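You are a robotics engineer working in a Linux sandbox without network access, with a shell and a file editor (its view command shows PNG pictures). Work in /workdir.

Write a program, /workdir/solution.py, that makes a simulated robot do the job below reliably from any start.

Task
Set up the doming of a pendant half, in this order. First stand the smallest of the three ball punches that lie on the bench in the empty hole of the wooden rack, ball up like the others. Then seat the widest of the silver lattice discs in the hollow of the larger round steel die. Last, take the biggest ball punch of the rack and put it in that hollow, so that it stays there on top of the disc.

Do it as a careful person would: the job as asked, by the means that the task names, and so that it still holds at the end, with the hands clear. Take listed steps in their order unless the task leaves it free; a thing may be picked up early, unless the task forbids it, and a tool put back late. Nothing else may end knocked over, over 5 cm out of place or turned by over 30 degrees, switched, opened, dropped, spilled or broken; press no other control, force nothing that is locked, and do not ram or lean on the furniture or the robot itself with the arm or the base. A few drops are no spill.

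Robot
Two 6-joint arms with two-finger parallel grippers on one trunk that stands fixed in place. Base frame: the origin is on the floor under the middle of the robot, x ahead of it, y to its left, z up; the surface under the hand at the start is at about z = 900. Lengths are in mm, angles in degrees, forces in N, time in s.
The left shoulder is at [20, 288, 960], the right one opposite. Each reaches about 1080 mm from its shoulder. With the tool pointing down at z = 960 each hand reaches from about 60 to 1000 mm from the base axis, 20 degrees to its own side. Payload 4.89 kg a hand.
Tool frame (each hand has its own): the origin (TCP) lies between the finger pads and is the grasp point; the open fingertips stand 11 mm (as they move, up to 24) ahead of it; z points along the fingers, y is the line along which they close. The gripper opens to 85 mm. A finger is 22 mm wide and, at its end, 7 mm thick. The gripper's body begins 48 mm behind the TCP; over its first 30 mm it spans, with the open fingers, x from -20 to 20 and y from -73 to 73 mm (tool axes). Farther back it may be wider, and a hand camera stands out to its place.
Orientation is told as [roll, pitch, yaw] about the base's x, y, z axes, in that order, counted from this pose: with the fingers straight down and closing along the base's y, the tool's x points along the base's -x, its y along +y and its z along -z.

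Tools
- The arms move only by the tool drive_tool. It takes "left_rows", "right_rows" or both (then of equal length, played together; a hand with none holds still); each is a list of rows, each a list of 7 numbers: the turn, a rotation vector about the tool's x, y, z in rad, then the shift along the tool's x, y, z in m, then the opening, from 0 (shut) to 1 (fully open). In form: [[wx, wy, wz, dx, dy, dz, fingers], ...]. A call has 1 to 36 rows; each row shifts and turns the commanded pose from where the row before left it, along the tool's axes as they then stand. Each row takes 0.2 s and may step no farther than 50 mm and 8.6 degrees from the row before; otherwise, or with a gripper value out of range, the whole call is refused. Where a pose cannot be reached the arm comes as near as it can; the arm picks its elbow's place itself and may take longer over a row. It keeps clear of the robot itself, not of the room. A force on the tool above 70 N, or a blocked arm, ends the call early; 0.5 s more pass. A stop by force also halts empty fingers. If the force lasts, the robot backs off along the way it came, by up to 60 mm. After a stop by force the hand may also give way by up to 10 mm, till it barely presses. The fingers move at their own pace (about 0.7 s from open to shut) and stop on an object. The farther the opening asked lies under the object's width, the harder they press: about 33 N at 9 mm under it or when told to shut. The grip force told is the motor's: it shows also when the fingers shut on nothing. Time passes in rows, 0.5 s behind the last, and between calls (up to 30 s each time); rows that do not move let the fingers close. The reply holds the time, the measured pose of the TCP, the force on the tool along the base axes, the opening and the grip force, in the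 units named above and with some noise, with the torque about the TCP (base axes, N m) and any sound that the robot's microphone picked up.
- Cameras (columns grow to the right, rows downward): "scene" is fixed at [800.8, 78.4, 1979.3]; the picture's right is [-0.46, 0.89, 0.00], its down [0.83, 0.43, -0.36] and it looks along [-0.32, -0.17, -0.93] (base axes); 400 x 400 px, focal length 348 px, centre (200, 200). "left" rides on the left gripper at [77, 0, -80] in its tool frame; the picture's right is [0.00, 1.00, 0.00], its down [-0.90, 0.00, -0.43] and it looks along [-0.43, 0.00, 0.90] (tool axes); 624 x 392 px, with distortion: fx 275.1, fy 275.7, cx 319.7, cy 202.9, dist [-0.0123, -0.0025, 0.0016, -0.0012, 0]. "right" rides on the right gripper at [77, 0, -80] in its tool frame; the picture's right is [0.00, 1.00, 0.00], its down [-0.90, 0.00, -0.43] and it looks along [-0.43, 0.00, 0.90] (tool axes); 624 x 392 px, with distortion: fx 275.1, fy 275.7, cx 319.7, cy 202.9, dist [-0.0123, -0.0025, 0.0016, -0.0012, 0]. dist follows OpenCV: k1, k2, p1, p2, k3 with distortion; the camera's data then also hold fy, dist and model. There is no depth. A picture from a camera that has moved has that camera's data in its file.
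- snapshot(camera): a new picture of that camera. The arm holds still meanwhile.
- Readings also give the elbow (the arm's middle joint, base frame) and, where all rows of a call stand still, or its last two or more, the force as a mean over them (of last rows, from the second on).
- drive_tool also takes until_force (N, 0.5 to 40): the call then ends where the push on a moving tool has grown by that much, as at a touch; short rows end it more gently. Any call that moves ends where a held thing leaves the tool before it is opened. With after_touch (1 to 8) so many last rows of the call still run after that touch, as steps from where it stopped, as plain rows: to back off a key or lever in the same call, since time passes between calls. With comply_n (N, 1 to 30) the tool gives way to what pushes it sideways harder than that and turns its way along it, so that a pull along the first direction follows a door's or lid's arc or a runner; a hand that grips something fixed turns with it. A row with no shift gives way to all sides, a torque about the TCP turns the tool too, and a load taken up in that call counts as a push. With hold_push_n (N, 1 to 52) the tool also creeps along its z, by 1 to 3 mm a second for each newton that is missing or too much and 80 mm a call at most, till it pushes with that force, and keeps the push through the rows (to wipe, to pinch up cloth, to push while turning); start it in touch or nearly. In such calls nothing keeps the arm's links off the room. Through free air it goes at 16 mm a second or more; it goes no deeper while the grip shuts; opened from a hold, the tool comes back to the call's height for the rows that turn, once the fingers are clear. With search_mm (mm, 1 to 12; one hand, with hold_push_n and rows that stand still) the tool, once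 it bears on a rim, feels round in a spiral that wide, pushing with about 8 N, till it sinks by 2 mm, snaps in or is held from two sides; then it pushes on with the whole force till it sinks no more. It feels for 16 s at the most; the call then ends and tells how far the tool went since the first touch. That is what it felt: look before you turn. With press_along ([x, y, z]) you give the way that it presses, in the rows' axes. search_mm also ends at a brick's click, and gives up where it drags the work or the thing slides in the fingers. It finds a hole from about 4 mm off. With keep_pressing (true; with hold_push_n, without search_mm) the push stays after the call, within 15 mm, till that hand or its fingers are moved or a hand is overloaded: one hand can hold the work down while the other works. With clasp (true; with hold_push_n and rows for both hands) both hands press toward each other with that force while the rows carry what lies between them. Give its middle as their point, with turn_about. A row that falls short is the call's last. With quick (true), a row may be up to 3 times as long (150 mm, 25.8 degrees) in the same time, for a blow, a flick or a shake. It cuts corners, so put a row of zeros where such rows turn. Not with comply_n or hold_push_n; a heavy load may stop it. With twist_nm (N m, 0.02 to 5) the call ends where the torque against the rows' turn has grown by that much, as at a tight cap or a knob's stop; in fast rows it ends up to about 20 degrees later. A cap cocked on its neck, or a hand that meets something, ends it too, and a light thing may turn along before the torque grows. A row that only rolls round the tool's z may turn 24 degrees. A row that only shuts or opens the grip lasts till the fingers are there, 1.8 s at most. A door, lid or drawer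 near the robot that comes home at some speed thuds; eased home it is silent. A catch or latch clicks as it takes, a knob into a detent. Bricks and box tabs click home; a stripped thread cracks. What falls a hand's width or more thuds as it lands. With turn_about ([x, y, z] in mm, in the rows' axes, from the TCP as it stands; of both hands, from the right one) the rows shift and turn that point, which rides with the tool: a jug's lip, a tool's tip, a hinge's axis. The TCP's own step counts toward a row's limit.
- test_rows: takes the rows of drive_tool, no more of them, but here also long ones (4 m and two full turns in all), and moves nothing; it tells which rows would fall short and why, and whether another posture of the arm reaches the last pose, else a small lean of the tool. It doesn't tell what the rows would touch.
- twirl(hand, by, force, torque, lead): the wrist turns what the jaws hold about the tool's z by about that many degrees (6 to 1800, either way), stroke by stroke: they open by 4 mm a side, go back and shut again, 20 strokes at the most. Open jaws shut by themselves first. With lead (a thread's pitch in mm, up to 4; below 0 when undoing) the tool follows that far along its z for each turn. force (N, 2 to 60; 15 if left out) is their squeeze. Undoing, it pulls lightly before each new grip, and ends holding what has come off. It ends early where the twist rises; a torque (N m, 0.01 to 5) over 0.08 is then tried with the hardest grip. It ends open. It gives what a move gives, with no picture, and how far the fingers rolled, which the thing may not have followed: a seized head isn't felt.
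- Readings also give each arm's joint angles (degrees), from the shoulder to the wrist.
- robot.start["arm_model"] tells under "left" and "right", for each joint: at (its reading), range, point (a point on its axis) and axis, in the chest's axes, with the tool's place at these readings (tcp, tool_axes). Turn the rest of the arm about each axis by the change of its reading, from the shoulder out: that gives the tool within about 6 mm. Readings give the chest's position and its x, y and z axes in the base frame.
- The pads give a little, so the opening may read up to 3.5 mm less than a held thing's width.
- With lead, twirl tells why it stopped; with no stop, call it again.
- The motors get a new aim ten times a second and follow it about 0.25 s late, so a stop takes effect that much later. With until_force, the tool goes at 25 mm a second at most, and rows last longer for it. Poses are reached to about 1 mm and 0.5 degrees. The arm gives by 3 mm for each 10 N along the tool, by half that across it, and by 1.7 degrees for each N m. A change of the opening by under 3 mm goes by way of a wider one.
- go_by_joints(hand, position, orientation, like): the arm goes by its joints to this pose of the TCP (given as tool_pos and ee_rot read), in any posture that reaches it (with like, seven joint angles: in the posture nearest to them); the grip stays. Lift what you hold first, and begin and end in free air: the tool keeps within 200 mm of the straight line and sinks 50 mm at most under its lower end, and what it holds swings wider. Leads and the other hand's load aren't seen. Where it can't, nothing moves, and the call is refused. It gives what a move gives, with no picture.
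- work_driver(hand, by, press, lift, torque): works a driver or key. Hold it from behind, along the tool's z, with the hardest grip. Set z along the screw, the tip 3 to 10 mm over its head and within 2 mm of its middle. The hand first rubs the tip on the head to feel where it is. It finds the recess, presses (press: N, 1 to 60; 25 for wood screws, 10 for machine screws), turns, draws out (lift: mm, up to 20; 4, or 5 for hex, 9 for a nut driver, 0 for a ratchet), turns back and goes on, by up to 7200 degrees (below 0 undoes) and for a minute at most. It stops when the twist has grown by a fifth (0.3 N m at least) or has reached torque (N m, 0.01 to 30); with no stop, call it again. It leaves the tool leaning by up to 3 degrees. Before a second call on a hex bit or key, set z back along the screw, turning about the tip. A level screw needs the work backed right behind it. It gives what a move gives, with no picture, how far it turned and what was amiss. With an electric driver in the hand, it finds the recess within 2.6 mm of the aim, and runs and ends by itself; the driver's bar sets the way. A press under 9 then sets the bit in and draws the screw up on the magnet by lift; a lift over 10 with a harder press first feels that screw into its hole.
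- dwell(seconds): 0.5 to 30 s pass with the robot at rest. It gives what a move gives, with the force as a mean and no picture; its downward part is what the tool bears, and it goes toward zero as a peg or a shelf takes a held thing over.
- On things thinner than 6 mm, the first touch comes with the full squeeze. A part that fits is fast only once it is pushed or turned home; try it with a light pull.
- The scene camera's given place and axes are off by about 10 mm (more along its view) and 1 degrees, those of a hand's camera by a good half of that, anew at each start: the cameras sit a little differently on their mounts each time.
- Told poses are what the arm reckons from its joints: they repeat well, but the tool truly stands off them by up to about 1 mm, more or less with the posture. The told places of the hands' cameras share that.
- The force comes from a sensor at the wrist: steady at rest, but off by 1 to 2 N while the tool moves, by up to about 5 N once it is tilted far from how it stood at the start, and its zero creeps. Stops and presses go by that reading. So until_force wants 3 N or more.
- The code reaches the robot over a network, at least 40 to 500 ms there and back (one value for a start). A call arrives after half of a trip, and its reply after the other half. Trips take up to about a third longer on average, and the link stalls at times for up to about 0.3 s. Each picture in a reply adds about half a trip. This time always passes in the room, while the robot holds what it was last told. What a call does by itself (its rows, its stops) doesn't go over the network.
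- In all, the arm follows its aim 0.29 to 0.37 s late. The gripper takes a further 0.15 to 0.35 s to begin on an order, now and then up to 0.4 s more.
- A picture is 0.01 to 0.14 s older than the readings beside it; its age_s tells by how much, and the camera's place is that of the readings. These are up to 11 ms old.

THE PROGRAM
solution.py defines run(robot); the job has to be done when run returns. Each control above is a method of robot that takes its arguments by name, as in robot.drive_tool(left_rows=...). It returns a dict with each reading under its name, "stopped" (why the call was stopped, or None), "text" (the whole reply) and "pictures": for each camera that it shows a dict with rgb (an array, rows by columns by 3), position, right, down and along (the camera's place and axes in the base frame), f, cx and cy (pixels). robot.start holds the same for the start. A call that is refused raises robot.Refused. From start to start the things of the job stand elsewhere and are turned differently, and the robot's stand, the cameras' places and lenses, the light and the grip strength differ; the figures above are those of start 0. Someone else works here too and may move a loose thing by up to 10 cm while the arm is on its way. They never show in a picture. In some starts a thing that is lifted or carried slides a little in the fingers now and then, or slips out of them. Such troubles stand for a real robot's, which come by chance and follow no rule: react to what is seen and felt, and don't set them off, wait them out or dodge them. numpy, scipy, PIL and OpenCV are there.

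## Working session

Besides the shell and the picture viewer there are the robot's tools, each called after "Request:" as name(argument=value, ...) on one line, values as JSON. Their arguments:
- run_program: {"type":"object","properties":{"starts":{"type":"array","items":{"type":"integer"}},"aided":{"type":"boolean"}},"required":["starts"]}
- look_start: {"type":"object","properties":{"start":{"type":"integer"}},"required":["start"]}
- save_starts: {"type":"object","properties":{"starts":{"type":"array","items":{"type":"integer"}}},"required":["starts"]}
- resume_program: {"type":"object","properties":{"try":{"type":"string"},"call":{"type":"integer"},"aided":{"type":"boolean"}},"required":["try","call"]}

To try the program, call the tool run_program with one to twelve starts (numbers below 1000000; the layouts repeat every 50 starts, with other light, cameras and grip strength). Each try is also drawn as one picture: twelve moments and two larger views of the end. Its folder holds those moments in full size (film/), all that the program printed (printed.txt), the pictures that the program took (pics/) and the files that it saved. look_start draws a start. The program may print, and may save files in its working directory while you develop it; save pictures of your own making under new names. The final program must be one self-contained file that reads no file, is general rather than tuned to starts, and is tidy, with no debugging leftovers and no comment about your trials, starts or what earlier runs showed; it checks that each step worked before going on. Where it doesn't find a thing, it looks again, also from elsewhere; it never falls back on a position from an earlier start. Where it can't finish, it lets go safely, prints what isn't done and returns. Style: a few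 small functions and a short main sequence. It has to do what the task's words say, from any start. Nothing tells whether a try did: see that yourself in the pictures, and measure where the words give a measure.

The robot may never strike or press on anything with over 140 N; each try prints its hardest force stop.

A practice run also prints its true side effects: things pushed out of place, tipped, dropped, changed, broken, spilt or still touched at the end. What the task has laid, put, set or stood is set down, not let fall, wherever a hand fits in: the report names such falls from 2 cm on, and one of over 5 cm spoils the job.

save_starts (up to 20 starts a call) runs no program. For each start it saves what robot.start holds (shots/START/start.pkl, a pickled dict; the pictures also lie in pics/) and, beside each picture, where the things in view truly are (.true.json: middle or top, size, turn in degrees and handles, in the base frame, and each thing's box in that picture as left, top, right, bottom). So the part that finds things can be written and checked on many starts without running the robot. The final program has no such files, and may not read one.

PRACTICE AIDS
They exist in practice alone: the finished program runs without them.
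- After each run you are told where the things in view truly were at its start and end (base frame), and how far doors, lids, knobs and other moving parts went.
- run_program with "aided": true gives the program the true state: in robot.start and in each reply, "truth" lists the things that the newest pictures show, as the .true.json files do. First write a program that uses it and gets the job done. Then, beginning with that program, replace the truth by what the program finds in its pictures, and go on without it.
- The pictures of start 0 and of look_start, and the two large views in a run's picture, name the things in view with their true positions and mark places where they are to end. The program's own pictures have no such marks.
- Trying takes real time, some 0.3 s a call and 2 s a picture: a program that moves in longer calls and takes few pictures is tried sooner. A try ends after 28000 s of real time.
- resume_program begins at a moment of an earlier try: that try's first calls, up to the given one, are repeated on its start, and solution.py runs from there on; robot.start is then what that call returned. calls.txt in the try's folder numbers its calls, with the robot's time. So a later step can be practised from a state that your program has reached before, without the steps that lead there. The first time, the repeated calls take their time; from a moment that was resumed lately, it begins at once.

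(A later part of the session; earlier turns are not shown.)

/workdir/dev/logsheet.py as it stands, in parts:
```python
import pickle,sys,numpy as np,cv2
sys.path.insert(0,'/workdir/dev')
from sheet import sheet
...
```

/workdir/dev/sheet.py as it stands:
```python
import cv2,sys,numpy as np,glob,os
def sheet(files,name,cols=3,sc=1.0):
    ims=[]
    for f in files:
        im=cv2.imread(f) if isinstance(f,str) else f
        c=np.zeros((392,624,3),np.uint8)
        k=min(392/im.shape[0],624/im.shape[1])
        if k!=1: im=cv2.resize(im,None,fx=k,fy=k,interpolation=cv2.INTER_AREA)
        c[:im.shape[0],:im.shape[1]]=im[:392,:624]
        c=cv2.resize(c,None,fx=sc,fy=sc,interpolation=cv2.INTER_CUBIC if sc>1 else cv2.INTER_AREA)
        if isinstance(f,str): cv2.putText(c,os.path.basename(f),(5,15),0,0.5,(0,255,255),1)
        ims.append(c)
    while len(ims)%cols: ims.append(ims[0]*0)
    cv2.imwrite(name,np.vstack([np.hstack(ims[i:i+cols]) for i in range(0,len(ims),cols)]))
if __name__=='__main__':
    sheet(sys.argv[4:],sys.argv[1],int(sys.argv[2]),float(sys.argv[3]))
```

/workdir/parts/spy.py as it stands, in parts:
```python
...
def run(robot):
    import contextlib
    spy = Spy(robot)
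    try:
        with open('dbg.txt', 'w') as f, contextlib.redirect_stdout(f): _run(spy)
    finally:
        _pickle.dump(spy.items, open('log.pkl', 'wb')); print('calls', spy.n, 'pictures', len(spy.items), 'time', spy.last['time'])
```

Request:
run_program(starts=[5,6,7,9,13,15,25,34,35,38,42,44], aided=true)

```text
start 5: the program ran to its end; ended at 287 s after 203 calls; force stops 0; side effects: none; picture: runs/010_start5/film.png
truly, at the start (base frame, mm): small ball punch middle [380.0, 150.0, 910.0], turned -90.0 degrees; second rack hole top [510.0, 318.0, 908.0], turned -90.0 degrees; part-formed pendant half middle [573.0, -180.0, 902.0], turned 45.0 degrees; large doming die hollow top [800.0, -200.0, 943.0], turned -90.0 degrees; medium ball punch middle [510.0, 266.0, 955.0], turned -90.0 degrees; large doming die middle [800.0, -200.0, 937.0], turned -90.0 degrees; smaller ball punch middle [510.0, 370.0, 952.0], turned -90.0 degrees; medium doming die middle [510.0, 70.0, 926.0], turned -90.0 degrees; slim ball punch middle [510.0, 422.0, 951.0], turned -90.0 degrees; punch rack middle [510.0, 370.0, 920.0], turned -90.0 degrees; rawhide mallet middle [664.0, 380.0, 914.0], turned -82.0 degrees; smallest ball punch middle [510.0, 474.0, 950.0], turned -90.0 degrees; abrasive sheet middle [742.0, 93.0, 900.0], its own corners [[602.0, 208.0, 900.0], [602.0, -22.0, 901.0], [882.0, -22.0, 901.0], [882.0, 208.0, 900.0]], 100% lying open; steel bench block middle [775.0, 300.0, 910.0], turned -84.0 degrees; fineness stamp middle [760.0, 389.0, 903.0], turned -84.0 degrees; kitchen scale tare button middle [783.0, 448.0, 919.0], slid to -0.0 (shut 0.0, open 2.0)
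truly, at the end (base frame, mm): small ball punch middle [511.0, 317.0, 953.0], turned 180.0 degrees; second rack hole top [510.0, 318.0, 908.0], turned -90.0 degrees; part-formed pendant half middle [576.0, -184.0, 902.0], turned 31.0 degrees; large doming die hollow top [800.0, -200.0, 943.0], turned -90.0 degrees; medium ball punch middle [815.0, -215.0, 977.0], turned -135.0 degrees; large doming die middle [800.0, -200.0, 937.0], turned -90.0 degrees; smaller ball punch middle [510.0, 370.0, 952.0], turned -90.0 degrees; slim ball punch middle [510.0, 422.0, 951.0], turned -90.0 degrees; punch rack middle [510.0, 370.0, 920.0], turned -90.0 degrees; binding wire spool middle [510.0, -425.0, 925.0], turned -90.0 degrees; silver ring middle [493.0, -513.0, 906.0], turned -90.0 degrees; silver ring middle [517.0, -513.0, 906.0], turned -90.0 degrees; hand file middle [580.0, -525.0, 911.0], turned -86.0 degrees; silver ring middle [485.0, -537.0, 906.0], turned -90.0 degrees; parts dish middle [505.0, -530.0, 909.0], turned -90.0 degrees; silver ring middle [525.0, -536.0, 906.0], turned -90.0 degrees
truly, parts that move: kitchen scale tare button slides from 0 (shut) to 2 (open) mm: -0 at the start, -0 to -0 on the way, -0 at the end; chain-nose pliers handle turns from 0 (shut) to 28 (open) degrees: 0 at the start, 0 to 0 on the way, 0 at the end
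calls 203 pictures 57 time 287.1

start 6: the program ran to its end; ended at 294 s after 215 calls; force stops 0; side effects: none; picture: runs/010_start6/film.png
truly, at the start (base frame, mm): small ball punch middle [480.0, 100.0, 910.0], turned -90.0 degrees; second rack hole top [610.0, 268.0, 908.0], turned -90.0 degrees; part-formed pendant half middle [544.0, -127.0, 902.0], turned -71.0 degrees; large doming die hollow top [675.0, -256.0, 943.0], turned -180.0 degrees; medium ball punch middle [610.0, 216.0, 955.0], turned -90.0 degrees; large doming die middle [675.0, -256.0, 937.0], turned -180.0 degrees; medium doming die middle [610.0, 20.0, 926.0], turned -90.0 degrees; binding wire spool middle [610.0, -475.0, 925.0], turned -90.0 degrees; chain-nose pliers handle middle [786.0, -195.0, 904.0], turned to 0.0 degrees (shut 0.0, open 28.0); blued steel bar middle [786.0, -142.0, 907.0], turned 89.0 degrees; chain-nose pliers middle [814.0, -196.0, 905.0], turned -76.0 degrees; swage block middle [832.0, -121.0, 926.0], turned 173.0 degrees; smaller ball punch middle [610.0, 320.0, 952.0], turned -90.0 degrees; finished pendant half middle [832.0, -319.0, 904.0], turned -80.0 degrees
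truly, at the end (base frame, mm): small ball punch middle [611.0, 268.0, 953.0], turned 170.0 degrees; second rack hole top [610.0, 268.0, 908.0], turned -90.0 degrees; part-formed pendant half middle [542.0, -70.0, 902.0], turned -73.0 degrees; large doming die hollow top [675.0, -256.0, 943.0], turned -180.0 degrees; medium ball punch middle [690.0, -271.0, 976.0], turned -134.0 degrees; large doming die middle [675.0, -256.0, 937.0], turned -180.0 degrees; smaller ball punch middle [610.0, 320.0, 952.0], turned -90.0 degrees; slim ball punch middle [610.0, 372.0, 951.0], turned -90.0 degrees; smallest ball punch middle [610.0, 424.0, 950.0], turned -90.0 degrees; punch rack middle [610.0, 320.0, 920.0], turned -90.0 degrees; binding wire spool middle [610.0, -475.0, 925.0], turned -90.0 degrees; silver ring middle [593.0, -563.0, 906.0], turned -90.0 degrees; silver ring middle [585.0, -587.0, 906.0], turned -90.0 degrees; silver ring middle [617.0, -563.0, 906.0], turned -90.0 degrees; parts dish middle [605.0, -580.0, 909.0], turned -90.0 degrees; hand file middle [680.0, -575.0, 911.0], turned -86.0 degrees
truly, parts that move: chain-nose pliers handle turns from 0 (shut) to 28 (open) degrees: 0 at the start, 0 to 0 on the way, 0 at the end; kitchen scale tare button slides from 0 (shut) to 2 (open) mm: -0 at the start, -0 to -0 on the way, -0 at the end
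calls 215 pictures 60 time 293.7

start 7: the program ran to its end; ended at 277 s after 211 calls; force stops 0; side effects: none; picture: runs/010_start7/film.png
truly, at the start (base frame, mm): small ball punch middle [430.0, 100.0, 910.0], turned -90.0 degrees; second rack hole top [560.0, 268.0, 908.0], turned -90.0 degrees; part-formed pendant half middle [591.0, -190.0, 902.0], turned -121.0 degrees; large doming die hollow top [850.0, -250.0, 943.0], turned -90.0 degrees; medium ball punch middle [560.0, 216.0, 955.0], turned -90.0 degrees; large doming die middle [850.0, -250.0, 937.0], turned -90.0 degrees; medium doming die middle [560.0, 20.0, 926.0], turned -90.0 degrees; smaller ball punch middle [560.0, 320.0, 952.0], turned -90.0 degrees; slim ball punch middle [560.0, 372.0, 951.0], turned -90.0 degrees; punch rack middle [560.0, 320.0, 920.0], turned -90.0 degrees
truly, at the end (base frame, mm): small ball punch middle [561.0, 268.0, 953.0], turned -178.0 degrees; second rack hole top [560.0, 268.0, 908.0], turned -90.0 degrees; large doming die hollow top [850.0, -250.0, 943.0], turned -90.0 degrees; medium ball punch middle [866.0, -266.0, 978.0], turned -135.0 degrees; large doming die middle [850.0, -250.0, 937.0], turned -90.0 degrees; smaller ball punch middle [560.0, 320.0, 952.0], turned -90.0 degrees; slim ball punch middle [560.0, 372.0, 951.0], turned -90.0 degrees; smallest ball punch middle [560.0, 424.0, 950.0], turned -90.0 degrees; punch rack middle [560.0, 320.0, 920.0], turned -90.0 degrees; binding wire spool middle [560.0, -475.0, 925.0], turned -90.0 degrees; silver ring middle [543.0, -563.0, 906.0], turned -90.0 degrees; silver ring middle [567.0, -563.0, 906.0], turned -90.0 degrees; silver ring middle [535.0, -587.0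, 906.0], turned -90.0 degrees; hand file middle [630.0, -575.0, 911.0], turned -86.0 degrees; parts dish middle [555.0, -580.0, 909.0], turned -90.0 degrees; silver ring middle [575.0, -587.0, 906.0], turned -90.0 degrees
truly, parts that move: kitchen scale tare button slides from 0 (shut) to 2 (open) mm: -0 at the start, -0 to -0 on the way, -0 at the end; chain-nose pliers handle turns from 0 (shut) to 28 (open) degrees: 0 at the start, 0 to 0 on the way, 0 at the end
calls 211 pictures 59 time 277.4

start 9: the program ran to its end; ended at 269 s after 203 calls; force stops 0; side effects: none; picture: runs/010_start9/film.png
truly, at the start (base frame, mm): small ball punch middle [380.0, 100.0, 910.0], turned -90.0 degrees; second rack hole top [510.0, 268.0, 908.0], turned -90.0 degrees; part-formed pendant half middle [475.0, -119.0, 902.0], turned -154.0 degrees; large doming die hollow top [800.0, -250.0, 943.0], turned -90.0 degrees; medium ball punch middle [510.0, 216.0, 955.0], turned -90.0 degrees; large doming die middle [800.0, -250.0, 937.0], turned -90.0 degrees; medium doming die middle [510.0, 20.0, 926.0], turned -90.0 degrees; smaller ball punch middle [510.0, 320.0, 952.0], turned -90.0 degrees; slim ball punch middle [510.0, 372.0, 951.0], turned -90.0 degrees; punch rack middle [510.0, 320.0, 920.0], turned -90.0 degrees
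truly, at the end (base frame, mm): small ball punch middle [511.0, 267.0, 953.0], turned 179.0 degrees; second rack hole top [510.0, 268.0, 908.0], turned -90.0 degrees; part-formed pendant half middle [475.0, -122.0, 902.0], turned -155.0 degrees; large doming die hollow top [800.0, -250.0, 943.0], turned -90.0 degrees; medium ball punch middle [816.0, -267.0, 977.0], turned -142.0 degrees; large doming die middle [800.0, -250.0, 937.0], turned -90.0 degrees; smaller ball punch middle [510.0, 320.0, 952.0], turned -90.0 degrees; slim ball punch middle [510.0, 372.0, 951.0], turned -90.0 degrees; smallest ball punch middle [510.0, 424.0, 950.0], turned -90.0 degrees; punch rack middle [510.0, 320.0, 920.0], turned -90.0 degrees; binding wire spool middle [510.0, -475.0, 925.0], turned -90.0 degrees; silver ring middle [493.0, -563.0, 906.0], turned -90.0 degrees; hand file middle [580.0, -575.0, 911.0], turned -86.0 degrees; rawhide mallet middle [664.0, 330.0, 914.0], turned -82.0 degrees; silver ring middle [517.0, -563.0, 906.0], turned -90.0 degrees; silver ring middle [485.0, -587.0, 906.0], turned -90.0 degrees
truly, parts that move: kitchen scale tare button slides from 0 (shut) to 2 (open) mm: -0 at the start, -0 to -0 on the way, -0 at the end; chain-nose pliers handle turns from 0 (shut) to 28 (open) degrees: 0 at the start, 0 to 0 on the way, 0 at the end
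calls 203 pictures 57 time 269.3

start 13: the program ran to its end; ended at 292 s after 211 calls; force stops 0; side effects: none; picture: runs/010_start13/film.png
truly, at the start (base frame, mm): small ball punch middle [380.0, 100.0, 910.0], turned -90.0 degrees; second rack hole top [510.0, 268.0, 908.0], turned -90.0 degrees; part-formed pendant half middle [571.0, -149.0, 902.0], turned 80.0 degrees; large doming die hollow top [593.0, -345.0, 943.0], turned 115.0 degrees; medium ball punch middle [510.0, 216.0, 955.0], turned -90.0 degrees; large doming die middle [593.0, -345.0, 937.0], turned 115.0 degrees; smaller ball punch middle [510.0, 320.0, 952.0], turned -90.0 degrees; slim ball punch middle [510.0, 372.0, 951.0], turned -90.0 degrees; punch rack middle [510.0, 320.0, 920.0], turned -90.0 degrees; smallest ball punch middle [510.0, 424.0, 950.0], turned -90.0 degrees; rawhide mallet middle [665.0, 330.0, 914.0], turned -82.0 degrees; medium doming die middle [510.0, 20.0, 926.0], turned -90.0 degrees; steel bench block middle [775.0, 250.0, 910.0], turned -84.0 degrees; fineness stamp middle [760.0, 339.0, 903.0], turned -84.0 degrees; abrasive sheet middle [742.0, 43.0, 900.0], its own corners [[602.0, 158.0, 900.0], [602.0, -72.0, 901.0], [882.0, -72.0, 901.0], [882.0, 158.0, 900.0]], 100% lying open; kitchen scale tare button middle [783.0, 398.0, 919.0], slid to -0.0 (shut 0.0, open 2.0)
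truly, at the end (base frame, mm): small ball punch middle [511.0, 268.0, 953.0], turned 166.0 degrees; second rack hole top [510.0, 268.0, 908.0], turned -90.0 degrees; part-formed pendant half middle [593.0, -346.0, 949.0], turned 80.0 degrees; large doming die hollow top [593.0, -345.0, 943.0], turned 115.0 degrees; medium ball punch middle [609.0, -359.0, 978.0], turned -143.0 degrees; large doming die middle [593.0, -345.0, 937.0], turned 115.0 degrees; smaller ball punch middle [510.0, 320.0, 952.0], turned -90.0 degrees; slim ball punch middle [510.0, 372.0, 951.0], turned -90.0 degrees; punch rack middle [510.0, 320.0, 920.0], turned -90.0 degrees; binding wire spool middle [510.0, -475.0, 925.0], turned -90.0 degrees; silver ring middle [493.0, -563.0, 906.0], turned -90.0 degrees; hand file middle [580.0, -575.0, 911.0], turned -86.0 degrees; silver ring middle [517.0, -563.0, 906.0], turned -90.0 degrees; rawhide mallet middle [665.0, 330.0, 914.0], turned -82.0 degrees; silver ring middle [485.0, -587.0, 906.0], turned -90.0 degrees; parts dish middle [505.0, -580.0, 909.0], turned -90.0 degrees
truly, parts that move: kitchen scale tare button slides from 0 (shut) to 2 (open) mm: -0 at the start, -0 to -0 on the way, -0 at the end; chain-nose pliers handle turns from 0 (shut) to 28 (open) degrees: 0 at the start, 0 to 0 on the way, 0 at the end
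calls 211 pictures 59 time 292.2

start 15: the program ran to its end; ended at 320 s after 211 calls; force stops 0; side effects: none; picture: runs/010_start15/film.png
truly, at the start (base frame, mm): small ball punch middle [430.0, 150.0, 910.0], turned -90.0 degrees; second rack hole top [560.0, 318.0, 908.0], turned -90.0 degrees; part-formed pendant half middle [489.0, -47.0, 902.0], turned -92.0 degrees; large doming die hollow top [850.0, -200.0, 943.0], turned -90.0 degrees; medium ball punch middle [560.0, 266.0, 955.0], turned -90.0 degrees; large doming die middle [850.0, -200.0, 937.0], turned -90.0 degrees; medium doming die middle [560.0, 70.0, 926.0], turned -90.0 degrees; smaller ball punch middle [560.0, 370.0, 952.0], turned -90.0 degrees; binding wire spool middle [560.0, -425.0, 925.0], turned -90.0 degrees; chain-nose pliers handle middle [736.0, -145.0, 904.0], turned to 0.0 degrees (shut 0.0, open 28.0); blued steel bar middle [736.0, -91.0, 907.0], turned 89.0 degrees; slim ball punch middle [560.0, 422.0, 951.0], turned -90.0 degrees; punch rack middle [560.0, 370.0, 920.0], turned -90.0 degrees; chain-nose pliers middle [764.0, -146.0, 905.0], turned -76.0 degrees; swage block middle [782.0, -71.0, 926.0], turned 173.0 degrees; smallest ball punch middle [560.0, 474.0, 950.0], turned -90.0 degrees
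truly, at the end (base frame, mm): small ball punch middle [561.0, 318.0, 953.0], turned -180.0 degrees; second rack hole top [560.0, 318.0, 908.0], turned -90.0 degrees; part-formed pendant half middle [851.0, -200.0, 949.0], turned -92.0 degrees; large doming die hollow top [850.0, -200.0, 943.0], turned -90.0 degrees; medium ball punch middle [866.0, -217.0, 979.0], turned -135.0 degrees; large doming die middle [850.0, -200.0, 937.0], turned -90.0 degrees; smaller ball punch middle [560.0, 370.0, 952.0], turned -90.0 degrees; slim ball punch middle [560.0, 422.0, 951.0], turned -90.0 degrees; punch rack middle [560.0, 370.0, 920.0], turned -90.0 degrees; binding wire spool middle [560.0, -425.0, 925.0], turned -90.0 degrees; smallest ball punch middle [560.0, 474.0, 950.0], turned -90.0 degrees; silver ring middle [543.0, -513.0, 906.0], turned -90.0 degrees; silver ring middle [535.0, -537.0, 906.0], turned -90.0 degrees; silver ring middle [567.0, -513.0, 906.0], turned -90.0 degrees; parts dish middle [555.0, -530.0, 909.0], turned -90.0 degrees; hand file middle [630.0, -525.0, 911.0], turned -86.0 degrees
truly, parts that move: chain-nose pliers handle turns from 0 (shut) to 28 (open) degrees: 0 at the start, 0 to 0 on the way, 0 at the end; kitchen scale tare button slides from 0 (shut) to 2 (open) mm: -0 at the start, -0 to -0 on the way, -0 at the end
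calls 211 pictures 59 time 320.0

start 25: the program ran to its end; ended at 303 s after 203 calls; force stops 0; side effects: none; picture: runs/010_start25/film.png
truly, at the start (base frame, mm): small ball punch middle [380.0, 150.0, 910.0], turned -90.0 degrees; second rack hole top [510.0, 318.0, 908.0], turned -90.0 degrees; part-formed pendant half middle [479.0, -42.0, 902.0], turned -65.0 degrees; large doming die hollow top [609.0, -258.0, 943.0], turned 81.0 degrees; medium ball punch middle [510.0, 266.0, 955.0], turned -90.0 degrees; large doming die middle [609.0, -258.0, 937.0], turned 81.0 degrees; smaller ball punch middle [510.0, 370.0, 952.0], turned -90.0 degrees; medium doming die middle [510.0, 70.0, 926.0], turned -90.0 degrees; slim ball punch middle [510.0, 422.0, 951.0], turned -90.0 degrees; punch rack middle [510.0, 370.0, 920.0], turned -90.0 degrees; smallest ball punch middle [510.0, 474.0, 950.0], turned -90.0 degrees; rawhide mallet middle [664.0, 380.0, 914.0], turned -82.0 degrees
truly, at the end (base frame, mm): small ball punch middle [511.0, 318.0, 953.0], turned 180.0 degrees; second rack hole top [510.0, 318.0, 908.0], turned -90.0 degrees; part-formed pendant half middle [480.0, -39.0, 902.0], turned -65.0 degrees; large doming die hollow top [609.0, -258.0, 943.0], turned 81.0 degrees; medium ball punch middle [625.0, -273.0, 976.0], turned -135.0 degrees; large doming die middle [609.0, -258.0, 937.0], turned 81.0 degrees; smaller ball punch middle [510.0, 370.0, 952.0], turned -90.0 degrees; slim ball punch middle [510.0, 422.0, 951.0], turned -90.0 degrees; punch rack middle [510.0, 370.0, 920.0], turned -90.0 degrees; binding wire spool middle [510.0, -425.0, 925.0], turned -90.0 degrees; smallest ball punch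 middle [510.0, 474.0, 950.0], turned -90.0 degrees; silver ring middle [493.0, -513.0, 906.0], turned -90.0 degrees; silver ring middle [517.0, -513.0, 906.0], turned -90.0 degrees; hand file middle [580.0, -525.0, 911.0], turned -86.0 degrees; silver ring middle [485.0, -537.0, 906.0], turned -90.0 degrees; parts dish middle [505.0, -530.0, 909.0], turned -90.0 degrees
truly, parts that move: chain-nose pliers handle turns from 0 (shut) to 28 (open) degrees: 0 at the start, 0 to 0 on the way, 0 at the end; kitchen scale tare button slides from 0 (shut) to 2 (open) mm: -0 at the start, -0 to -0 on the way, -0 at the end
calls 203 pictures 57 time 302.7

start 34: the program ran to its end; ended at 294 s after 203 calls; force stops 0; side effects: none; picture: runs/010_start34/film.png
truly, at the start (base frame, mm): small ball punch middle [430.0, 100.0, 910.0], turned -90.0 degrees; second rack hole top [560.0, 268.0, 908.0], turned -90.0 degrees; part-formed pendant half middle [632.0, -395.0, 902.0], turned -109.0 degrees; large doming die hollow top [617.0, -275.0, 943.0], turned 119.0 degrees; medium ball punch middle [560.0, 216.0, 955.0], turned -90.0 degrees; large doming die middle [617.0, -275.0, 937.0], turned 119.0 degrees; binding wire spool middle [560.0, -475.0, 925.0], turned -90.0 degrees; medium doming die middle [560.0, 20.0, 926.0], turned -90.0 degrees; smaller ball punch middle [560.0, 320.0, 952.0], turned -90.0 degrees; hand file middle [630.0, -575.0, 911.0], turned -86.0 degrees; silver ring middle [543.0, -563.0, 906.0], turned -90.0 degrees; silver ring middle [567.0, -563.0, 906.0], turned -90.0 degrees; parts dish middle [555.0, -580.0, 909.0], turned -90.0 degrees; silver ring middle [535.0, -587.0, 906.0], turned -90.0 degrees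; punch rack middle [560.0, 320.0, 920.0], turned -90.0 degrees; slim ball punch middle [560.0, 372.0, 951.0], turned -90.0 degrees
truly, at the end (base frame, mm): small ball punch middle [561.0, 267.0, 953.0], turned -176.0 degrees; second rack hole top [560.0, 268.0, 908.0], turned -90.0 degrees; part-formed pendant half middle [629.0, -395.0, 902.0], turned -103.0 degrees; large doming die hollow top [617.0, -275.0, 943.0], turned 119.0 degrees; medium ball punch middle [633.0, -290.0, 977.0], turned -134.0 degrees; large doming die middle [617.0, -275.0, 937.0], turned 119.0 degrees; smaller ball punch middle [560.0, 320.0, 952.0], turned -90.0 degrees; slim ball punch middle [560.0, 372.0, 951.0], turned -90.0 degrees; smallest ball punch middle [560.0, 424.0, 950.0], turned -90.0 degrees; punch rack middle [560.0, 320.0, 920.0], turned -90.0 degrees; binding wire spool middle [560.0, -475.0, 925.0], turned -90.0 degrees; silver ring middle [543.0, -563.0, 906.0], turned -90.0 degrees; silver ring middle [567.0, -563.0, 906.0], turned -90.0 degrees; hand file middle [630.0, -575.0, 911.0], turned -86.0 degrees; silver ring middle [535.0, -587.0, 906.0], turned -90.0 degrees; parts dish middle [555.0, -580.0, 909.0], turned -90.0 degrees
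truly, parts that move: chain-nose pliers handle turns from 0 (shut) to 28 (open) degrees: 0 at the start, 0 to 0 on the way, 0 at the end; kitchen scale tare button slides from 0 (shut) to 2 (open) mm: -0 at the start, -0 to -0 on the way, -0 at the end
calls 203 pictures 57 time 293.8

start 35: the program ran to its end; ended at 298 s after 203 calls; force stops 0; side effects: none; picture: runs/010_start35/film.png
truly, at the start (base frame, mm): small ball punch middle [430.0, 50.0, 910.0], turned -90.0 degrees; second rack hole top [560.0, 218.0, 908.0], turned -90.0 degrees; part-formed pendant half middle [525.0, -303.0, 902.0], turned 39.0 degrees; large doming die hollow top [635.0, -306.0, 943.0], turned 173.0 degrees; medium ball punch middle [560.0, 166.0, 955.0], turned -90.0 degrees; large doming die middle [635.0, -306.0, 937.0], turned 173.0 degrees; smaller ball punch middle [560.0, 270.0, 952.0], turned -90.0 degrees; slim ball punch middle [560.0, 322.0, 951.0], turned -90.0 degrees; punch rack middle [560.0, 270.0, 920.0], turned -90.0 degrees; smallest ball punch middle [560.0, 374.0, 950.0], turned -90.0 degrees; medium doming die middle [560.0, -30.0, 926.0], turned -90.0 degrees; rawhide mallet middle [715.0, 280.0, 914.0], turned -82.0 degrees
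truly, at the end (base frame, mm): small ball punch middle [560.0, 218.0, 953.0], turned -170.0 degrees; second rack hole top [560.0, 218.0, 908.0], turned -90.0 degrees; part-formed pendant half middle [526.0, -300.0, 902.0], turned 45.0 degrees; large doming die hollow top [635.0, -306.0, 943.0], turned 173.0 degrees; medium ball punch middle [651.0, -322.0, 977.0], turned -132.0 degrees; large doming die middle [635.0, -306.0, 937.0], turned 173.0 degrees; slim ball punch middle [560.0, 322.0, 951.0], turned -90.0 degrees; smaller ball punch middle [560.0, 270.0, 952.0], turned -90.0 degrees; smallest ball punch middle [560.0, 374.0, 950.0], turned -90.0 degrees; punch rack middle [560.0, 270.0, 920.0], turned -90.0 degrees; binding wire spool middle [560.0, -525.0, 925.0], turned -90.0 degrees; medium doming die middle [560.0, -30.0, 926.0], turned -90.0 degrees; silver ring middle [543.0, -613.0, 906.0], turned -90.0 degrees; rawhide mallet middle [715.0, 280.0, 914.0], turned -82.0 degrees; hand file middle [630.0, -625.0, 911.0], turned -86.0 degrees; silver ring middle [567.0, -613.0, 906.0], turned -90.0 degrees
truly, parts that move: kitchen scale tare button slides from 0 (shut) to 2 (open) mm: -0 at the start, -0 to -0 on the way, -0 at the end; chain-nose pliers handle turns from 0 (shut) to 28 (open) degrees: 0 at the start, 0 to 0 on the way, 0 at the end
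calls 203 pictures 57 time 297.4

start 38: the program ran to its end; ended at 248 s after 203 calls; force stops 0; side effects: none; picture: runs/010_start38/film.png
truly, at the start (base frame, mm): small ball punch middle [430.0, 50.0, 910.0], turned -90.0 degrees; second rack hole top [560.0, 218.0, 908.0], turned -90.0 degrees; part-formed pendant half middle [619.0, -450.0, 902.0], turned 149.0 degrees; large doming die hollow top [850.0, -300.0, 943.0], turned -90.0 degrees; medium ball punch middle [560.0, 166.0, 955.0], turned -90.0 degrees; large doming die middle [850.0, -300.0, 937.0], turned -90.0 degrees; binding wire spool middle [560.0, -525.0, 925.0], turned -90.0 degrees; hand file middle [630.0, -625.0, 911.0], turned -86.0 degrees; silver ring middle [567.0, -613.0, 906.0], turned -90.0 degrees; silver ring middle [543.0, -613.0, 906.0], turned -90.0 degrees; parts dish middle [555.0, -630.0, 909.0], turned -90.0 degrees; silver ring middle [575.0, -636.0, 906.0], turned -90.0 degrees; silver ring middle [535.0, -637.0, 906.0], turned -90.0 degrees; finished pendant half middle [782.0, -369.0, 904.0], turned -80.0 degrees; silver ring middle [555.0, -651.0, 906.0], turned -90.0 degrees; chain-nose pliers handle middle [736.0, -245.0, 904.0], turned to 0.0 degrees (shut 0.0, open 28.0)
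truly, at the end (base frame, mm): small ball punch middle [410.0, 108.0, 910.0], turned 69.0 degrees; second rack hole top [560.0, 218.0, 908.0], turned -90.0 degrees; part-formed pendant half middle [683.0, -450.0, 902.0], turned 147.0 degrees; large doming die hollow top [850.0, -300.0, 943.0], turned -90.0 degrees; medium ball punch middle [866.0, -316.0, 977.0], turned -114.0 degrees; large doming die middle [850.0, -300.0, 937.0], turned -90.0 degrees; slim ball punch middle [560.0, 322.0, 951.0], turned -90.0 degrees; smaller ball punch middle [560.0, 270.0, 952.0], turned -90.0 degrees; smallest ball punch middle [560.0, 374.0, 950.0], turned -90.0 degrees; punch rack middle [560.0, 270.0, 920.0], turned -90.0 degrees; binding wire spool middle [560.0, -525.0, 925.0], turned -90.0 degrees; medium doming die middle [560.0, -30.0, 926.0], turned -90.0 degrees; silver ring middle [543.0, -613.0, 906.0], turned -90.0 degrees; rawhide mallet middle [714.0, 280.0, 914.0], turned -82.0 degrees; hand file middle [630.0, -625.0, 911.0], turned -86.0 degrees; silver ring middle [567.0, -613.0, 906.0], turned -90.0 degrees
truly, parts that move: chain-nose pliers handle turns from 0 (shut) to 28 (open) degrees: 0 at the start, 0 to 0 on the way, 0 at the end; kitchen scale tare button slides from 0 (shut) to 2 (open) mm: -0 at the start, -0 to -0 on the way, -0 at the end
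calls 203 pictures 57 time 247.5

start 42: the program ran to its end; ended at 283 s after 211 calls; force stops 0; side effects: none; picture: runs/010_start42/film.png
truly, at the start (base frame, mm): small ball punch middle [430.0, 100.0, 910.0], turned -90.0 degrees; second rack hole top [560.0, 268.0, 908.0], turned -90.0 degrees; part-formed pendant half middle [560.0, -297.0, 902.0], turned -172.0 degrees; large doming die hollow top [647.0, -265.0, 943.0], turned -90.0 degrees; medium ball punch middle [560.0, 216.0, 955.0], turned -90.0 degrees; large doming die middle [647.0, -265.0, 937.0], turned -90.0 degrees; smaller ball punch middle [560.0, 320.0, 952.0], turned -90.0 degrees; slim ball punch middle [560.0, 372.0, 951.0], turned -90.0 degrees; punch rack middle [560.0, 320.0, 920.0], turned -90.0 degrees; smallest ball punch middle [560.0, 424.0, 950.0], turned -90.0 degrees; medium doming die middle [560.0, 20.0, 926.0], turned -90.0 degrees; rawhide mallet middle [715.0, 330.0, 914.0], turned -82.0 degrees; steel bench block middle [825.0, 250.0, 910.0], turned -84.0 degrees; fineness stamp middle [810.0, 338.0, 903.0], turned -84.0 degrees; binding wire spool middle [560.0, -475.0, 925.0], turned -90.0 degrees
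truly, at the end (base frame, mm): small ball punch middle [561.0, 267.0, 953.0], turned 180.0 degrees; second rack hole top [560.0, 268.0, 908.0], turned -90.0 degrees; part-formed pendant half middle [648.0, -264.0, 949.0], turned 169.0 degrees; large doming die hollow top [647.0, -265.0, 943.0], turned -90.0 degrees; medium ball punch middle [663.0, -282.0, 979.0], turned -135.0 degrees; large doming die middle [647.0, -265.0, 937.0], turned -90.0 degrees; smaller ball punch middle [560.0, 320.0, 952.0], turned -90.0 degrees; slim ball punch middle [560.0, 372.0, 951.0], turned -90.0 degrees; smallest ball punch middle [560.0, 424.0, 950.0], turned -90.0 degrees; punch rack middle [560.0, 320.0, 920.0], turned -90.0 degrees; binding wire spool middle [560.0, -475.0, 925.0], turned -90.0 degrees; silver ring middle [543.0, -563.0, 906.0], turned -90.0 degrees; silver ring middle [567.0, -563.0, 906.0], turned -90.0 degrees; hand file middle [630.0, -575.0, 911.0], turned -86.0 degrees; silver ring middle [535.0, -587.0, 906.0], turned -90.0 degrees; parts dish middle [555.0, -580.0, 909.0], turned -90.0 degrees
truly, parts that move: kitchen scale tare button slides from 0 (shut) to 2 (open) mm: -0 at the start, -0 to -0 on the way, -0 at the end; chain-nose pliers handle turns from 0 (shut) to 28 (open) degrees: 0 at the start, 0 to 0 on the way, 0 at the end
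calls 211 pictures 59 time 282.6

start 44: the program ran to its end; ended at 274 s after 203 calls; force stops 0; side effects: none; picture: runs/010_start44/film.png
truly, at the start (base frame, mm): small ball punch middle [480.0, 100.0, 910.0], turned -90.0 degrees; second rack hole top [610.0, 268.0, 908.0], turned -90.0 degrees; part-formed pendant half middle [645.0, -307.0, 902.0], turned 75.0 degrees; large doming die hollow top [685.0, -194.0, 943.0], turned 146.0 degrees; medium ball punch middle [610.0, 216.0, 955.0], turned -90.0 degrees; large doming die middle [685.0, -194.0, 937.0], turned 146.0 degrees; smaller ball punch middle [610.0, 320.0, 952.0], turned -90.0 degrees; slim ball punch middle [610.0, 372.0, 951.0], turned -90.0 degrees; punch rack middle [610.0, 320.0, 920.0], turned -90.0 degrees; medium doming die middle [610.0, 20.0, 926.0], turned -90.0 degrees; smallest ball punch middle [610.0, 424.0, 950.0], turned -90.0 degrees; rawhide mallet middle [765.0, 330.0, 914.0], turned -82.0 degrees
truly, at the end (base frame, mm): small ball punch middle [611.0, 268.0, 953.0], turned 170.0 degrees; second rack hole top [610.0, 268.0, 908.0], turned -90.0 degrees; part-formed pendant half middle [643.0, -306.0, 902.0], turned 79.0 degrees; large doming die hollow top [685.0, -194.0, 943.0], turned 146.0 degrees; medium ball punch middle [700.0, -210.0, 977.0], turned -136.0 degrees; large doming die middle [685.0, -194.0, 937.0], turned 146.0 degrees; smaller ball punch middle [610.0, 320.0, 952.0], turned -90.0 degrees; slim ball punch middle [610.0, 372.0, 951.0], turned -90.0 degrees; smallest ball punch middle [610.0, 424.0, 950.0], turned -90.0 degrees; punch rack middle [610.0, 320.0, 920.0], turned -90.0 degrees; binding wire spool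 middle [610.0, -475.0, 925.0], turned -90.0 degrees; silver ring middle [593.0, -563.0, 906.0], turned -90.0 degrees; silver ring middle [585.0, -587.0, 906.0], turned -90.0 degrees; silver ring middle [617.0, -563.0, 906.0], turned -90.0 degrees; parts dish middle [605.0, -580.0, 909.0], turned -90.0 degrees; hand file middle [680.0, -575.0, 911.0], turned -86.0 degrees
truly, parts that move: chain-nose pliers handle turns from 0 (shut) to 28 (open) degrees: 0 at the start, 0 to 0 on the way, 0 at the end; kitchen scale tare button slides from 0 (shut) to 2 (open) mm: -0 at the start, -0 to -0 on the way, -0 at the end
calls 203 pictures 57 time 274.1
```

```bash
cd /workdir; grep -H -E "MOVED|ERR|call [0-9]|NOT IN" runs/010_*/dbg.txt | cut -c10-200; for s in 5 6 9 25 34 35 38 44; do echo == $s; grep -E "^disc (grasp|lifted|over)" runs/010_start$s/dbg.txt | cut -c1-120; done; grep -E "^small" runs/010_start38/dbg.txt | cut -c1-120
```

```text
start15/dbg.txt:   ERR right [ 400 -320 1150] [ 1.  -1.6  1.7] [ -6.1 -22.4   0.  106.5  84.2  90.   -6.2]
start25/dbg.txt:   [call 122 t 178] stopped: stopped in row 1 (right hand): the held thing left the tool; the commanded pose is now the measured one
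start34/dbg.txt:   ERR right [ 614. -272. 1029.] [-2.  -1.9 -0.8] [  1.2  12.3   0.   93.5 115.5  90.3   1.3]
start35/dbg.txt:   [call 122 t 175] stopped: stopped in row 1 (right hand): the held thing left the tool; the commanded pose is now the measured one
start38/dbg.txt:   [call 87] heard: thud
start38/dbg.txt:   ERR right [ 584. -450.  997.] [-0.2  0.6 -0.1] [-20.5  -0.5   0.  117.5 131.1  84.8 -19.9]
start38/dbg.txt:   ERR right [ 622. -450. 1023.] [-0.3  0.2  0.1] [-18.8   2.6   0.  105.6 119.5  86.  -18.4]
start38/dbg.txt:   ERR right [ 622. -450.  938.] [ 0.4 -0.6 -0.4] [-18.6   7.8   0.  113.5 132.7  86.5 -18.3]
start38/dbg.txt:   ERR right [ 622. -450.  911.] [ 0.  -0.   0.5] [-18.8   9.9   0.  115.7 136.9  86.  -18.4]
start38/dbg.txt:   ERR right [ 622. -450.  903.] [-0.1 -0.3 -0.4] [-18.8  10.6   0.  116.3 138.3  86.  -18.4]
start38/dbg.txt:   ERR right [ 617. -450. 1035.] [-0.5  0.3 -0.6] [-18.6   2.9   0.  107.1 121.9  86.5 -18.3]
start6/dbg.txt:MOVED at pre [ 544. -127.  902.] [541. -67. 902.]
start6/dbg.txt:   [call 134 t 181] stopped: stopped in row 1 (right hand): the held thing left the tool; the commanded pose is now the measured one
start9/dbg.txt:   [call 122 t 156] stopped: stopped in row 1 (right hand): the held thing left the tool; the commanded pose is now the measured one
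== 5
disc grasp | in tool [ 0.2 -5.4 21.6] yaw 30.0 tilt 16 tool 0 12 w 33.1 at [ 576. -185.  905.]  t 168.0
disc lifted | in tool [ 23.5  -4.7 131. ] yaw 31.0 tilt 0 tool 0 12 w 33.1 at [ 576. -184.  902.]  t 171.7
disc over | in tool [244.8  15.9  83.9] yaw 31.0 tilt 0 tool 0 12 w 33.1 at [ 576. -184.  902.]  t 175.4
== 6
disc grasp | in tool [ 2.5 -4.1 21.1] yaw -72.0 tilt 16 tool 0 12 w 32.4 at [541. -71. 905.]  t 181.8
disc lifted | in tool [ 23.9  -2.7 131.5] yaw -73.0 tilt 0 tool 0 12 w 32.4 at [542. -70. 902.]  t 185.3
disc over | in tool [155.8 186.3 103. ] yaw -73.0 tilt 0 tool 0 12 w 32.4 at [542. -70. 902.]  t 188.8
== 9
disc grasp | in tool [ 2.8 -4.4 20.9] yaw -156.0 tilt 16 tool 0 12 w 33.2 at [ 475. -123.  905.]  t 157.7
disc lifted | in tool [ 26.2  -3.5 131. ] yaw -155.0 tilt 0 tool 0 12 w 33.2 at [ 475. -122.  902.]  t 161.0
disc over | in tool [344.6 127.2  62.9] yaw -155.0 tilt 0 tool 0 12 w 33.2 at [ 475. -122.  902.]  t 164.9
== 25
disc grasp | in tool [ 2.7  4.8 25.5] yaw -65.0 tilt 4 tool 0 12 w 32.8 at [480. -38. 903.]  t 179.7
disc lifted | in tool [ 25.3   3.5 133.9] yaw -65.0 tilt 0 tool 0 12 w 32.8 at [480. -39. 902.]  t 183.5
disc over | in tool [153.6 220.1 106.1] yaw -65.0 tilt 0 tool 0 12 w 32.8 at [480. -39. 902.]  t 187.7
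== 34
disc grasp | in tool [ 1.9  4.  20.7] yaw -102.0 tilt 16 tool 97 12 w 33.3 at [ 628. -395.  905.]  t 174.4
disc lifted | in tool [ 25.5   3.1 129.8] yaw -103.0 tilt 0 tool 97 12 w 33.3 at [ 629. -395.  902.]  t 178.1
disc over | in tool [  13.2 -120.   133.1] yaw -103.0 tilt 0 tool 0 12 w 33.3 at [ 629. -395.  902.]  t 184.0
== 35
disc grasp | in tool [ 3.2  4.2 22.5] yaw 45.0 tilt 15 tool -2 12 w 33.3 at [ 526. -299.  904.]  t 175.9
disc lifted | in tool [ 26.    2.7 131.6] yaw 45.0 tilt 0 tool -2 12 w 33.3 at [ 526. -300.  902.]  t 179.7
disc over | in tool [133.2   7.  108. ] yaw 45.0 tilt 0 tool 0 12 w 33.3 at [ 526. -300.  902.]  t 182.9
== 38
disc grasp | in tool [-59.6   0.3  36.2] yaw 147.0 tilt 0 tool 0 12 w 33.2 at [ 683. -450.  902.]  t 143.2
disc lifted | in tool [-36.6   1.2 143.3] yaw 147.0 tilt 0 tool 0 12 w 33.2 at [ 683. -450.  902.]  t 146.3
disc over | in tool [ 189.1 -149.9   94.1] yaw 147.0 tilt 0 tool 0 12 w 33.2 at [ 683. -450.  902.]  t 149.5
== 44
disc grasp | in tool [ 2.3  4.4 21.2] yaw 80.0 tilt 16 tool 71 12 w 33.6 at [ 642. -306.  905.]  t 161.1
disc lifted | in tool [ 25.3   2.7 130.3] yaw 79.0 tilt 0 tool 71 12 w 33.6 at [ 643. -306.  902.]  t 164.5
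disc over | in tool [  66.1 -110.8  122.4] yaw 79.0 tilt 0 tool 0 12 w 33.6 at [ 643. -306.  902.]  t 169.2
small grasp | in tool [ 0.3  0.1 25.1] yaw -93.0 tilt 94 tool 90 -36 w 14.0 at [430.  50. 910.]  t 78.2
small lifted | in tool [ 0.3 -0.2 25.1] yaw -93.0 tilt 94 tool 90 -36 w 14.0 at [430.  50. 960.]  t 80.6
small over rack | in tool [-0.3 -0.5 25.8] yaw 164.0 tilt 105 tool 0 -25 w 14.0 at [ 584.  257. 1032.]  t 88.5
small upright | in tool [-0.5  0.  25.3] yaw 175.0 tilt 180 tool 0 50 w 14.0 at [ 471.  219. 1075.]  t 93.0
small above | in tool [-0.9  0.2 25.6] yaw 176.0 tilt 180 tool 0 50 w 14.0 at [561. 217. 992.]  t 97.1
small in | in tool [-0.2 -0.4 25.9] yaw 175.0 tilt 179 tool 0 50 w 14.0 at [561. 218. 985.]  t 101.3
small done | in tool [ 160.9 -134.7    9.2] yaw 62.0 tilt 94 tool 0 50 w 30.0 at [399.  85. 910.]  t 105.4
```

```bash
cd /workdir; cat > dev/slides.py <<'E'
import sys,glob,re,numpy as np
for f in sorted(sum([glob.glob(a) for a in sys.argv[1:]],[])):
    out=[];ref=None
    for l in open(f):
        m=re.match(r'(\w+) (.*) \| in tool \[(.*?)\] yaw (\S+) tilt (\S+) tool (\S+) (\S+) w (\S+)',l)
        if not m: continue
        o,st,p,yaw,tilt,ty,tt,w=m.groups(); p=np.array(p.split(),float)
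        a=float(tilt)+{'small':-1,'disc':0,'ball':1,'big':1}[o]*float(tt)
        if st=='grasp': ref=p,a; out.append('|'+o); continue
        if st in('done','let go','out','in'): continue
        d=np.linalg.norm(p-ref[0])
        if 2<d<30 or (abs(a-ref[1])>2 and d<30): out.append(f'{st}:{(p-ref[0]).round(0)} {a-ref[1]:.0f}deg')
    print(f.split('/')[1],*out)
E
python dev/slides.py 'runs/009*/printed.txt' 'runs/010*/dbg.txt'; grep -h depth runs/010*/dbg.txt | tr '\n' ' '; grep -h -E "^big" runs/010_start38/dbg.txt runs/010_start13/dbg.txt| cut -c1-100
```

```text
009_start1 |small |disc |ball |big near:[-0.  0.  1.] -3deg over:[1. 0. 1.] -3deg down:[ 1. -0.  2.] -3deg lean:[1. 0. 2.] -3deg
009_start2 |small |disc |ball |big
009_start3 |small |disc |ball |big
009_start4 |small |disc |ball |big
010_start13 |small |disc |ball level:[-3. -0.  3.] 2deg laid:[-5.  0.  2.] 1deg |big near:[ 0. -1.  2.] -4deg over:[ 0. -0.  2.] -4deg down:[ 1. -1.  2.] -4deg lean:[ 1. -0.  2.] -5deg
010_start15 |small |disc |ball |big
010_start25 |small |disc |ball |big
010_start34 |small |disc |ball level:[ 2. -0.  2.] 4deg |big
010_start35 |small |disc |ball |big near:[0. 0. 2.] -3deg over:[-0.  1.  1.] -3deg down:[-0.  1.  2.] -3deg lean:[ 0. -0.  2.] -3deg
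010_start38 |small |disc |ball laid:[-3.  0. -3.] -8deg |big
010_start42 |small |disc |ball |big
010_start44 |small |disc |ball up:[-2.  0.  2.] -1deg level:[-1.  0.  2.] 3deg |big
010_start5 |small |disc |ball |big
010_start6 |small upright:[ 2. -1.  0.] -1deg |disc |ball |big
010_start7 |small |disc |ball |big
010_start9 |small |disc |ball level:[ 1. -0.  1.] 3deg |big over:[0. 0. 3.] -4deg down:[ 0. -0.  2.] -4deg lean:[-0. -1.  3.] -4deg
depth [-0.7 -0.2 30.2] depth [-0.3  0.  31.6] depth [-1.2 -0.3 31.4] depth [-0.7  0.2 31.4] depth [-0.6 -0.4 31.7] depth [-0.2 -0.3 -0.2] depth [-1.3  0.1 30.9] depth [-0.8  0.1 31.2] depth [-1.1  0.3 31.1] depth [-1.3 -0.8 29.8] depth [-1.1  0.4 31.5] depth [-0.4  0.7 32.9] big grasp | in tool [24.8  0.  13.5] yaw -94.0 tilt 96 tool 0 0 w 16.0 at [403.  51. 913.]  t 212.3
big lifted | in tool [24.1 -0.3 13.7] yaw -94.0 tilt 96 tool 0 1 w 16.0 at [ 403.   50. 1022.]  t 21
big near | in tool [24.1  0.4 13.5] yaw -88.0 tilt 86 tool 0 10 w 16.0 at [ 879. -297. 1030.]  t 220
big over | in tool [24.3 -0.2 13.4] yaw -116.0 tilt 54 tool -45 42 w 16.0 at [ 865. -314. 1033.]  t 
big down | in tool [24.3 -0.2 13.6] yaw -116.0 tilt 54 tool -45 42 w 16.0 at [ 866. -316.  978.]  t 
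big lean | in tool [23.8  0.1 13.4] yaw -117.0 tilt 56 tool -45 40 w 16.0 at [ 866. -316.  978.]  t 
big done | in tool [24.9  0.1 64.1] yaw -114.0 tilt 52 tool -45 40 w 36.0 at [ 866. -316.  977.]  t 
big grasp | in tool [24.   0.5 13.8] yaw -90.0 tilt 96 tool 0 0 w 16.0 at [356.  60. 913.]  t 254.6
big lifted | in tool [24.7 -0.5 13.9] yaw -90.0 tilt 96 tool 0 0 w 16.0 at [ 355.   59. 1022.]  t 25
big near | in tool [24.1 -0.6 15.6] yaw -91.0 tilt 82 tool 0 10 w 16.0 at [ 620. -343. 1029.]  t 263
big over | in tool [24.2  0.1 16.3] yaw -138.0 tilt 50 tool -45 42 w 15.6 at [ 609. -361. 1031.]  t 
big down | in tool [25.2 -0.3 15.8] yaw -138.0 tilt 50 tool -45 42 w 15.6 at [ 608. -361.  984.]  t 
big lean | in tool [24.7  0.1 16. ] yaw -138.0 tilt 54 tool -45 37 w 15.6 at [ 609. -362.  982.]  t 
big done | in tool [28.3  2.8 67.9] yaw -143.0 tilt 64 tool -45 37 w 36.0 at [ 609. -359.  978.]  t 
```

```bash
cd /workdir; cat > dev/pick.py <<'E'
import pickle,sys,numpy as np,cv2
sys.path.insert(0,'/workdir/dev')
from sheet import sheet
# usage: pick.py out cols scale run:tag[:n] ...
ims=[];cache={}
for a in sys.argv[4:]:
    run,tag,*n=a.split(':')
    if run not in cache: cache={run:pickle.load(open(f'runs/{run}/log.pkl','rb'))}
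    L=cache[run]
    xs=[x for x in L if x['tag']==tag] if not tag.replace('-','').isdigit() else (L[int(tag.split('-')[0]):int(tag.split('-')[-1])+1])
    if n: xs=[xs[int(n[0])]]
    for x in xs:
        im=x['pic']['rgb'][...,::-1].copy(); cv2.putText(im,run[4:]+' '+str([i for i,y in enumerate(L) if y is x][0])+' '+x['tag'][:40],(5,20),0,0.6,(0,255,255),2); ims.append(im)
sheet(ims,sys.argv[1],int(sys.argv[2]),float(sys.argv[3]))
E
A=""; for s in 13 42; do for t in survey:0 "small pre" hole "rack done" disc:0 disc:1 "disc pre" "disc over" "disc done" "ball pre" "big near" end; do A="$A|010_start$s:$t"; done; done; IFS='|'; python dev/pick.py pics/a.png 4 0.72 ${A:1}
```

```text
(no output)
```

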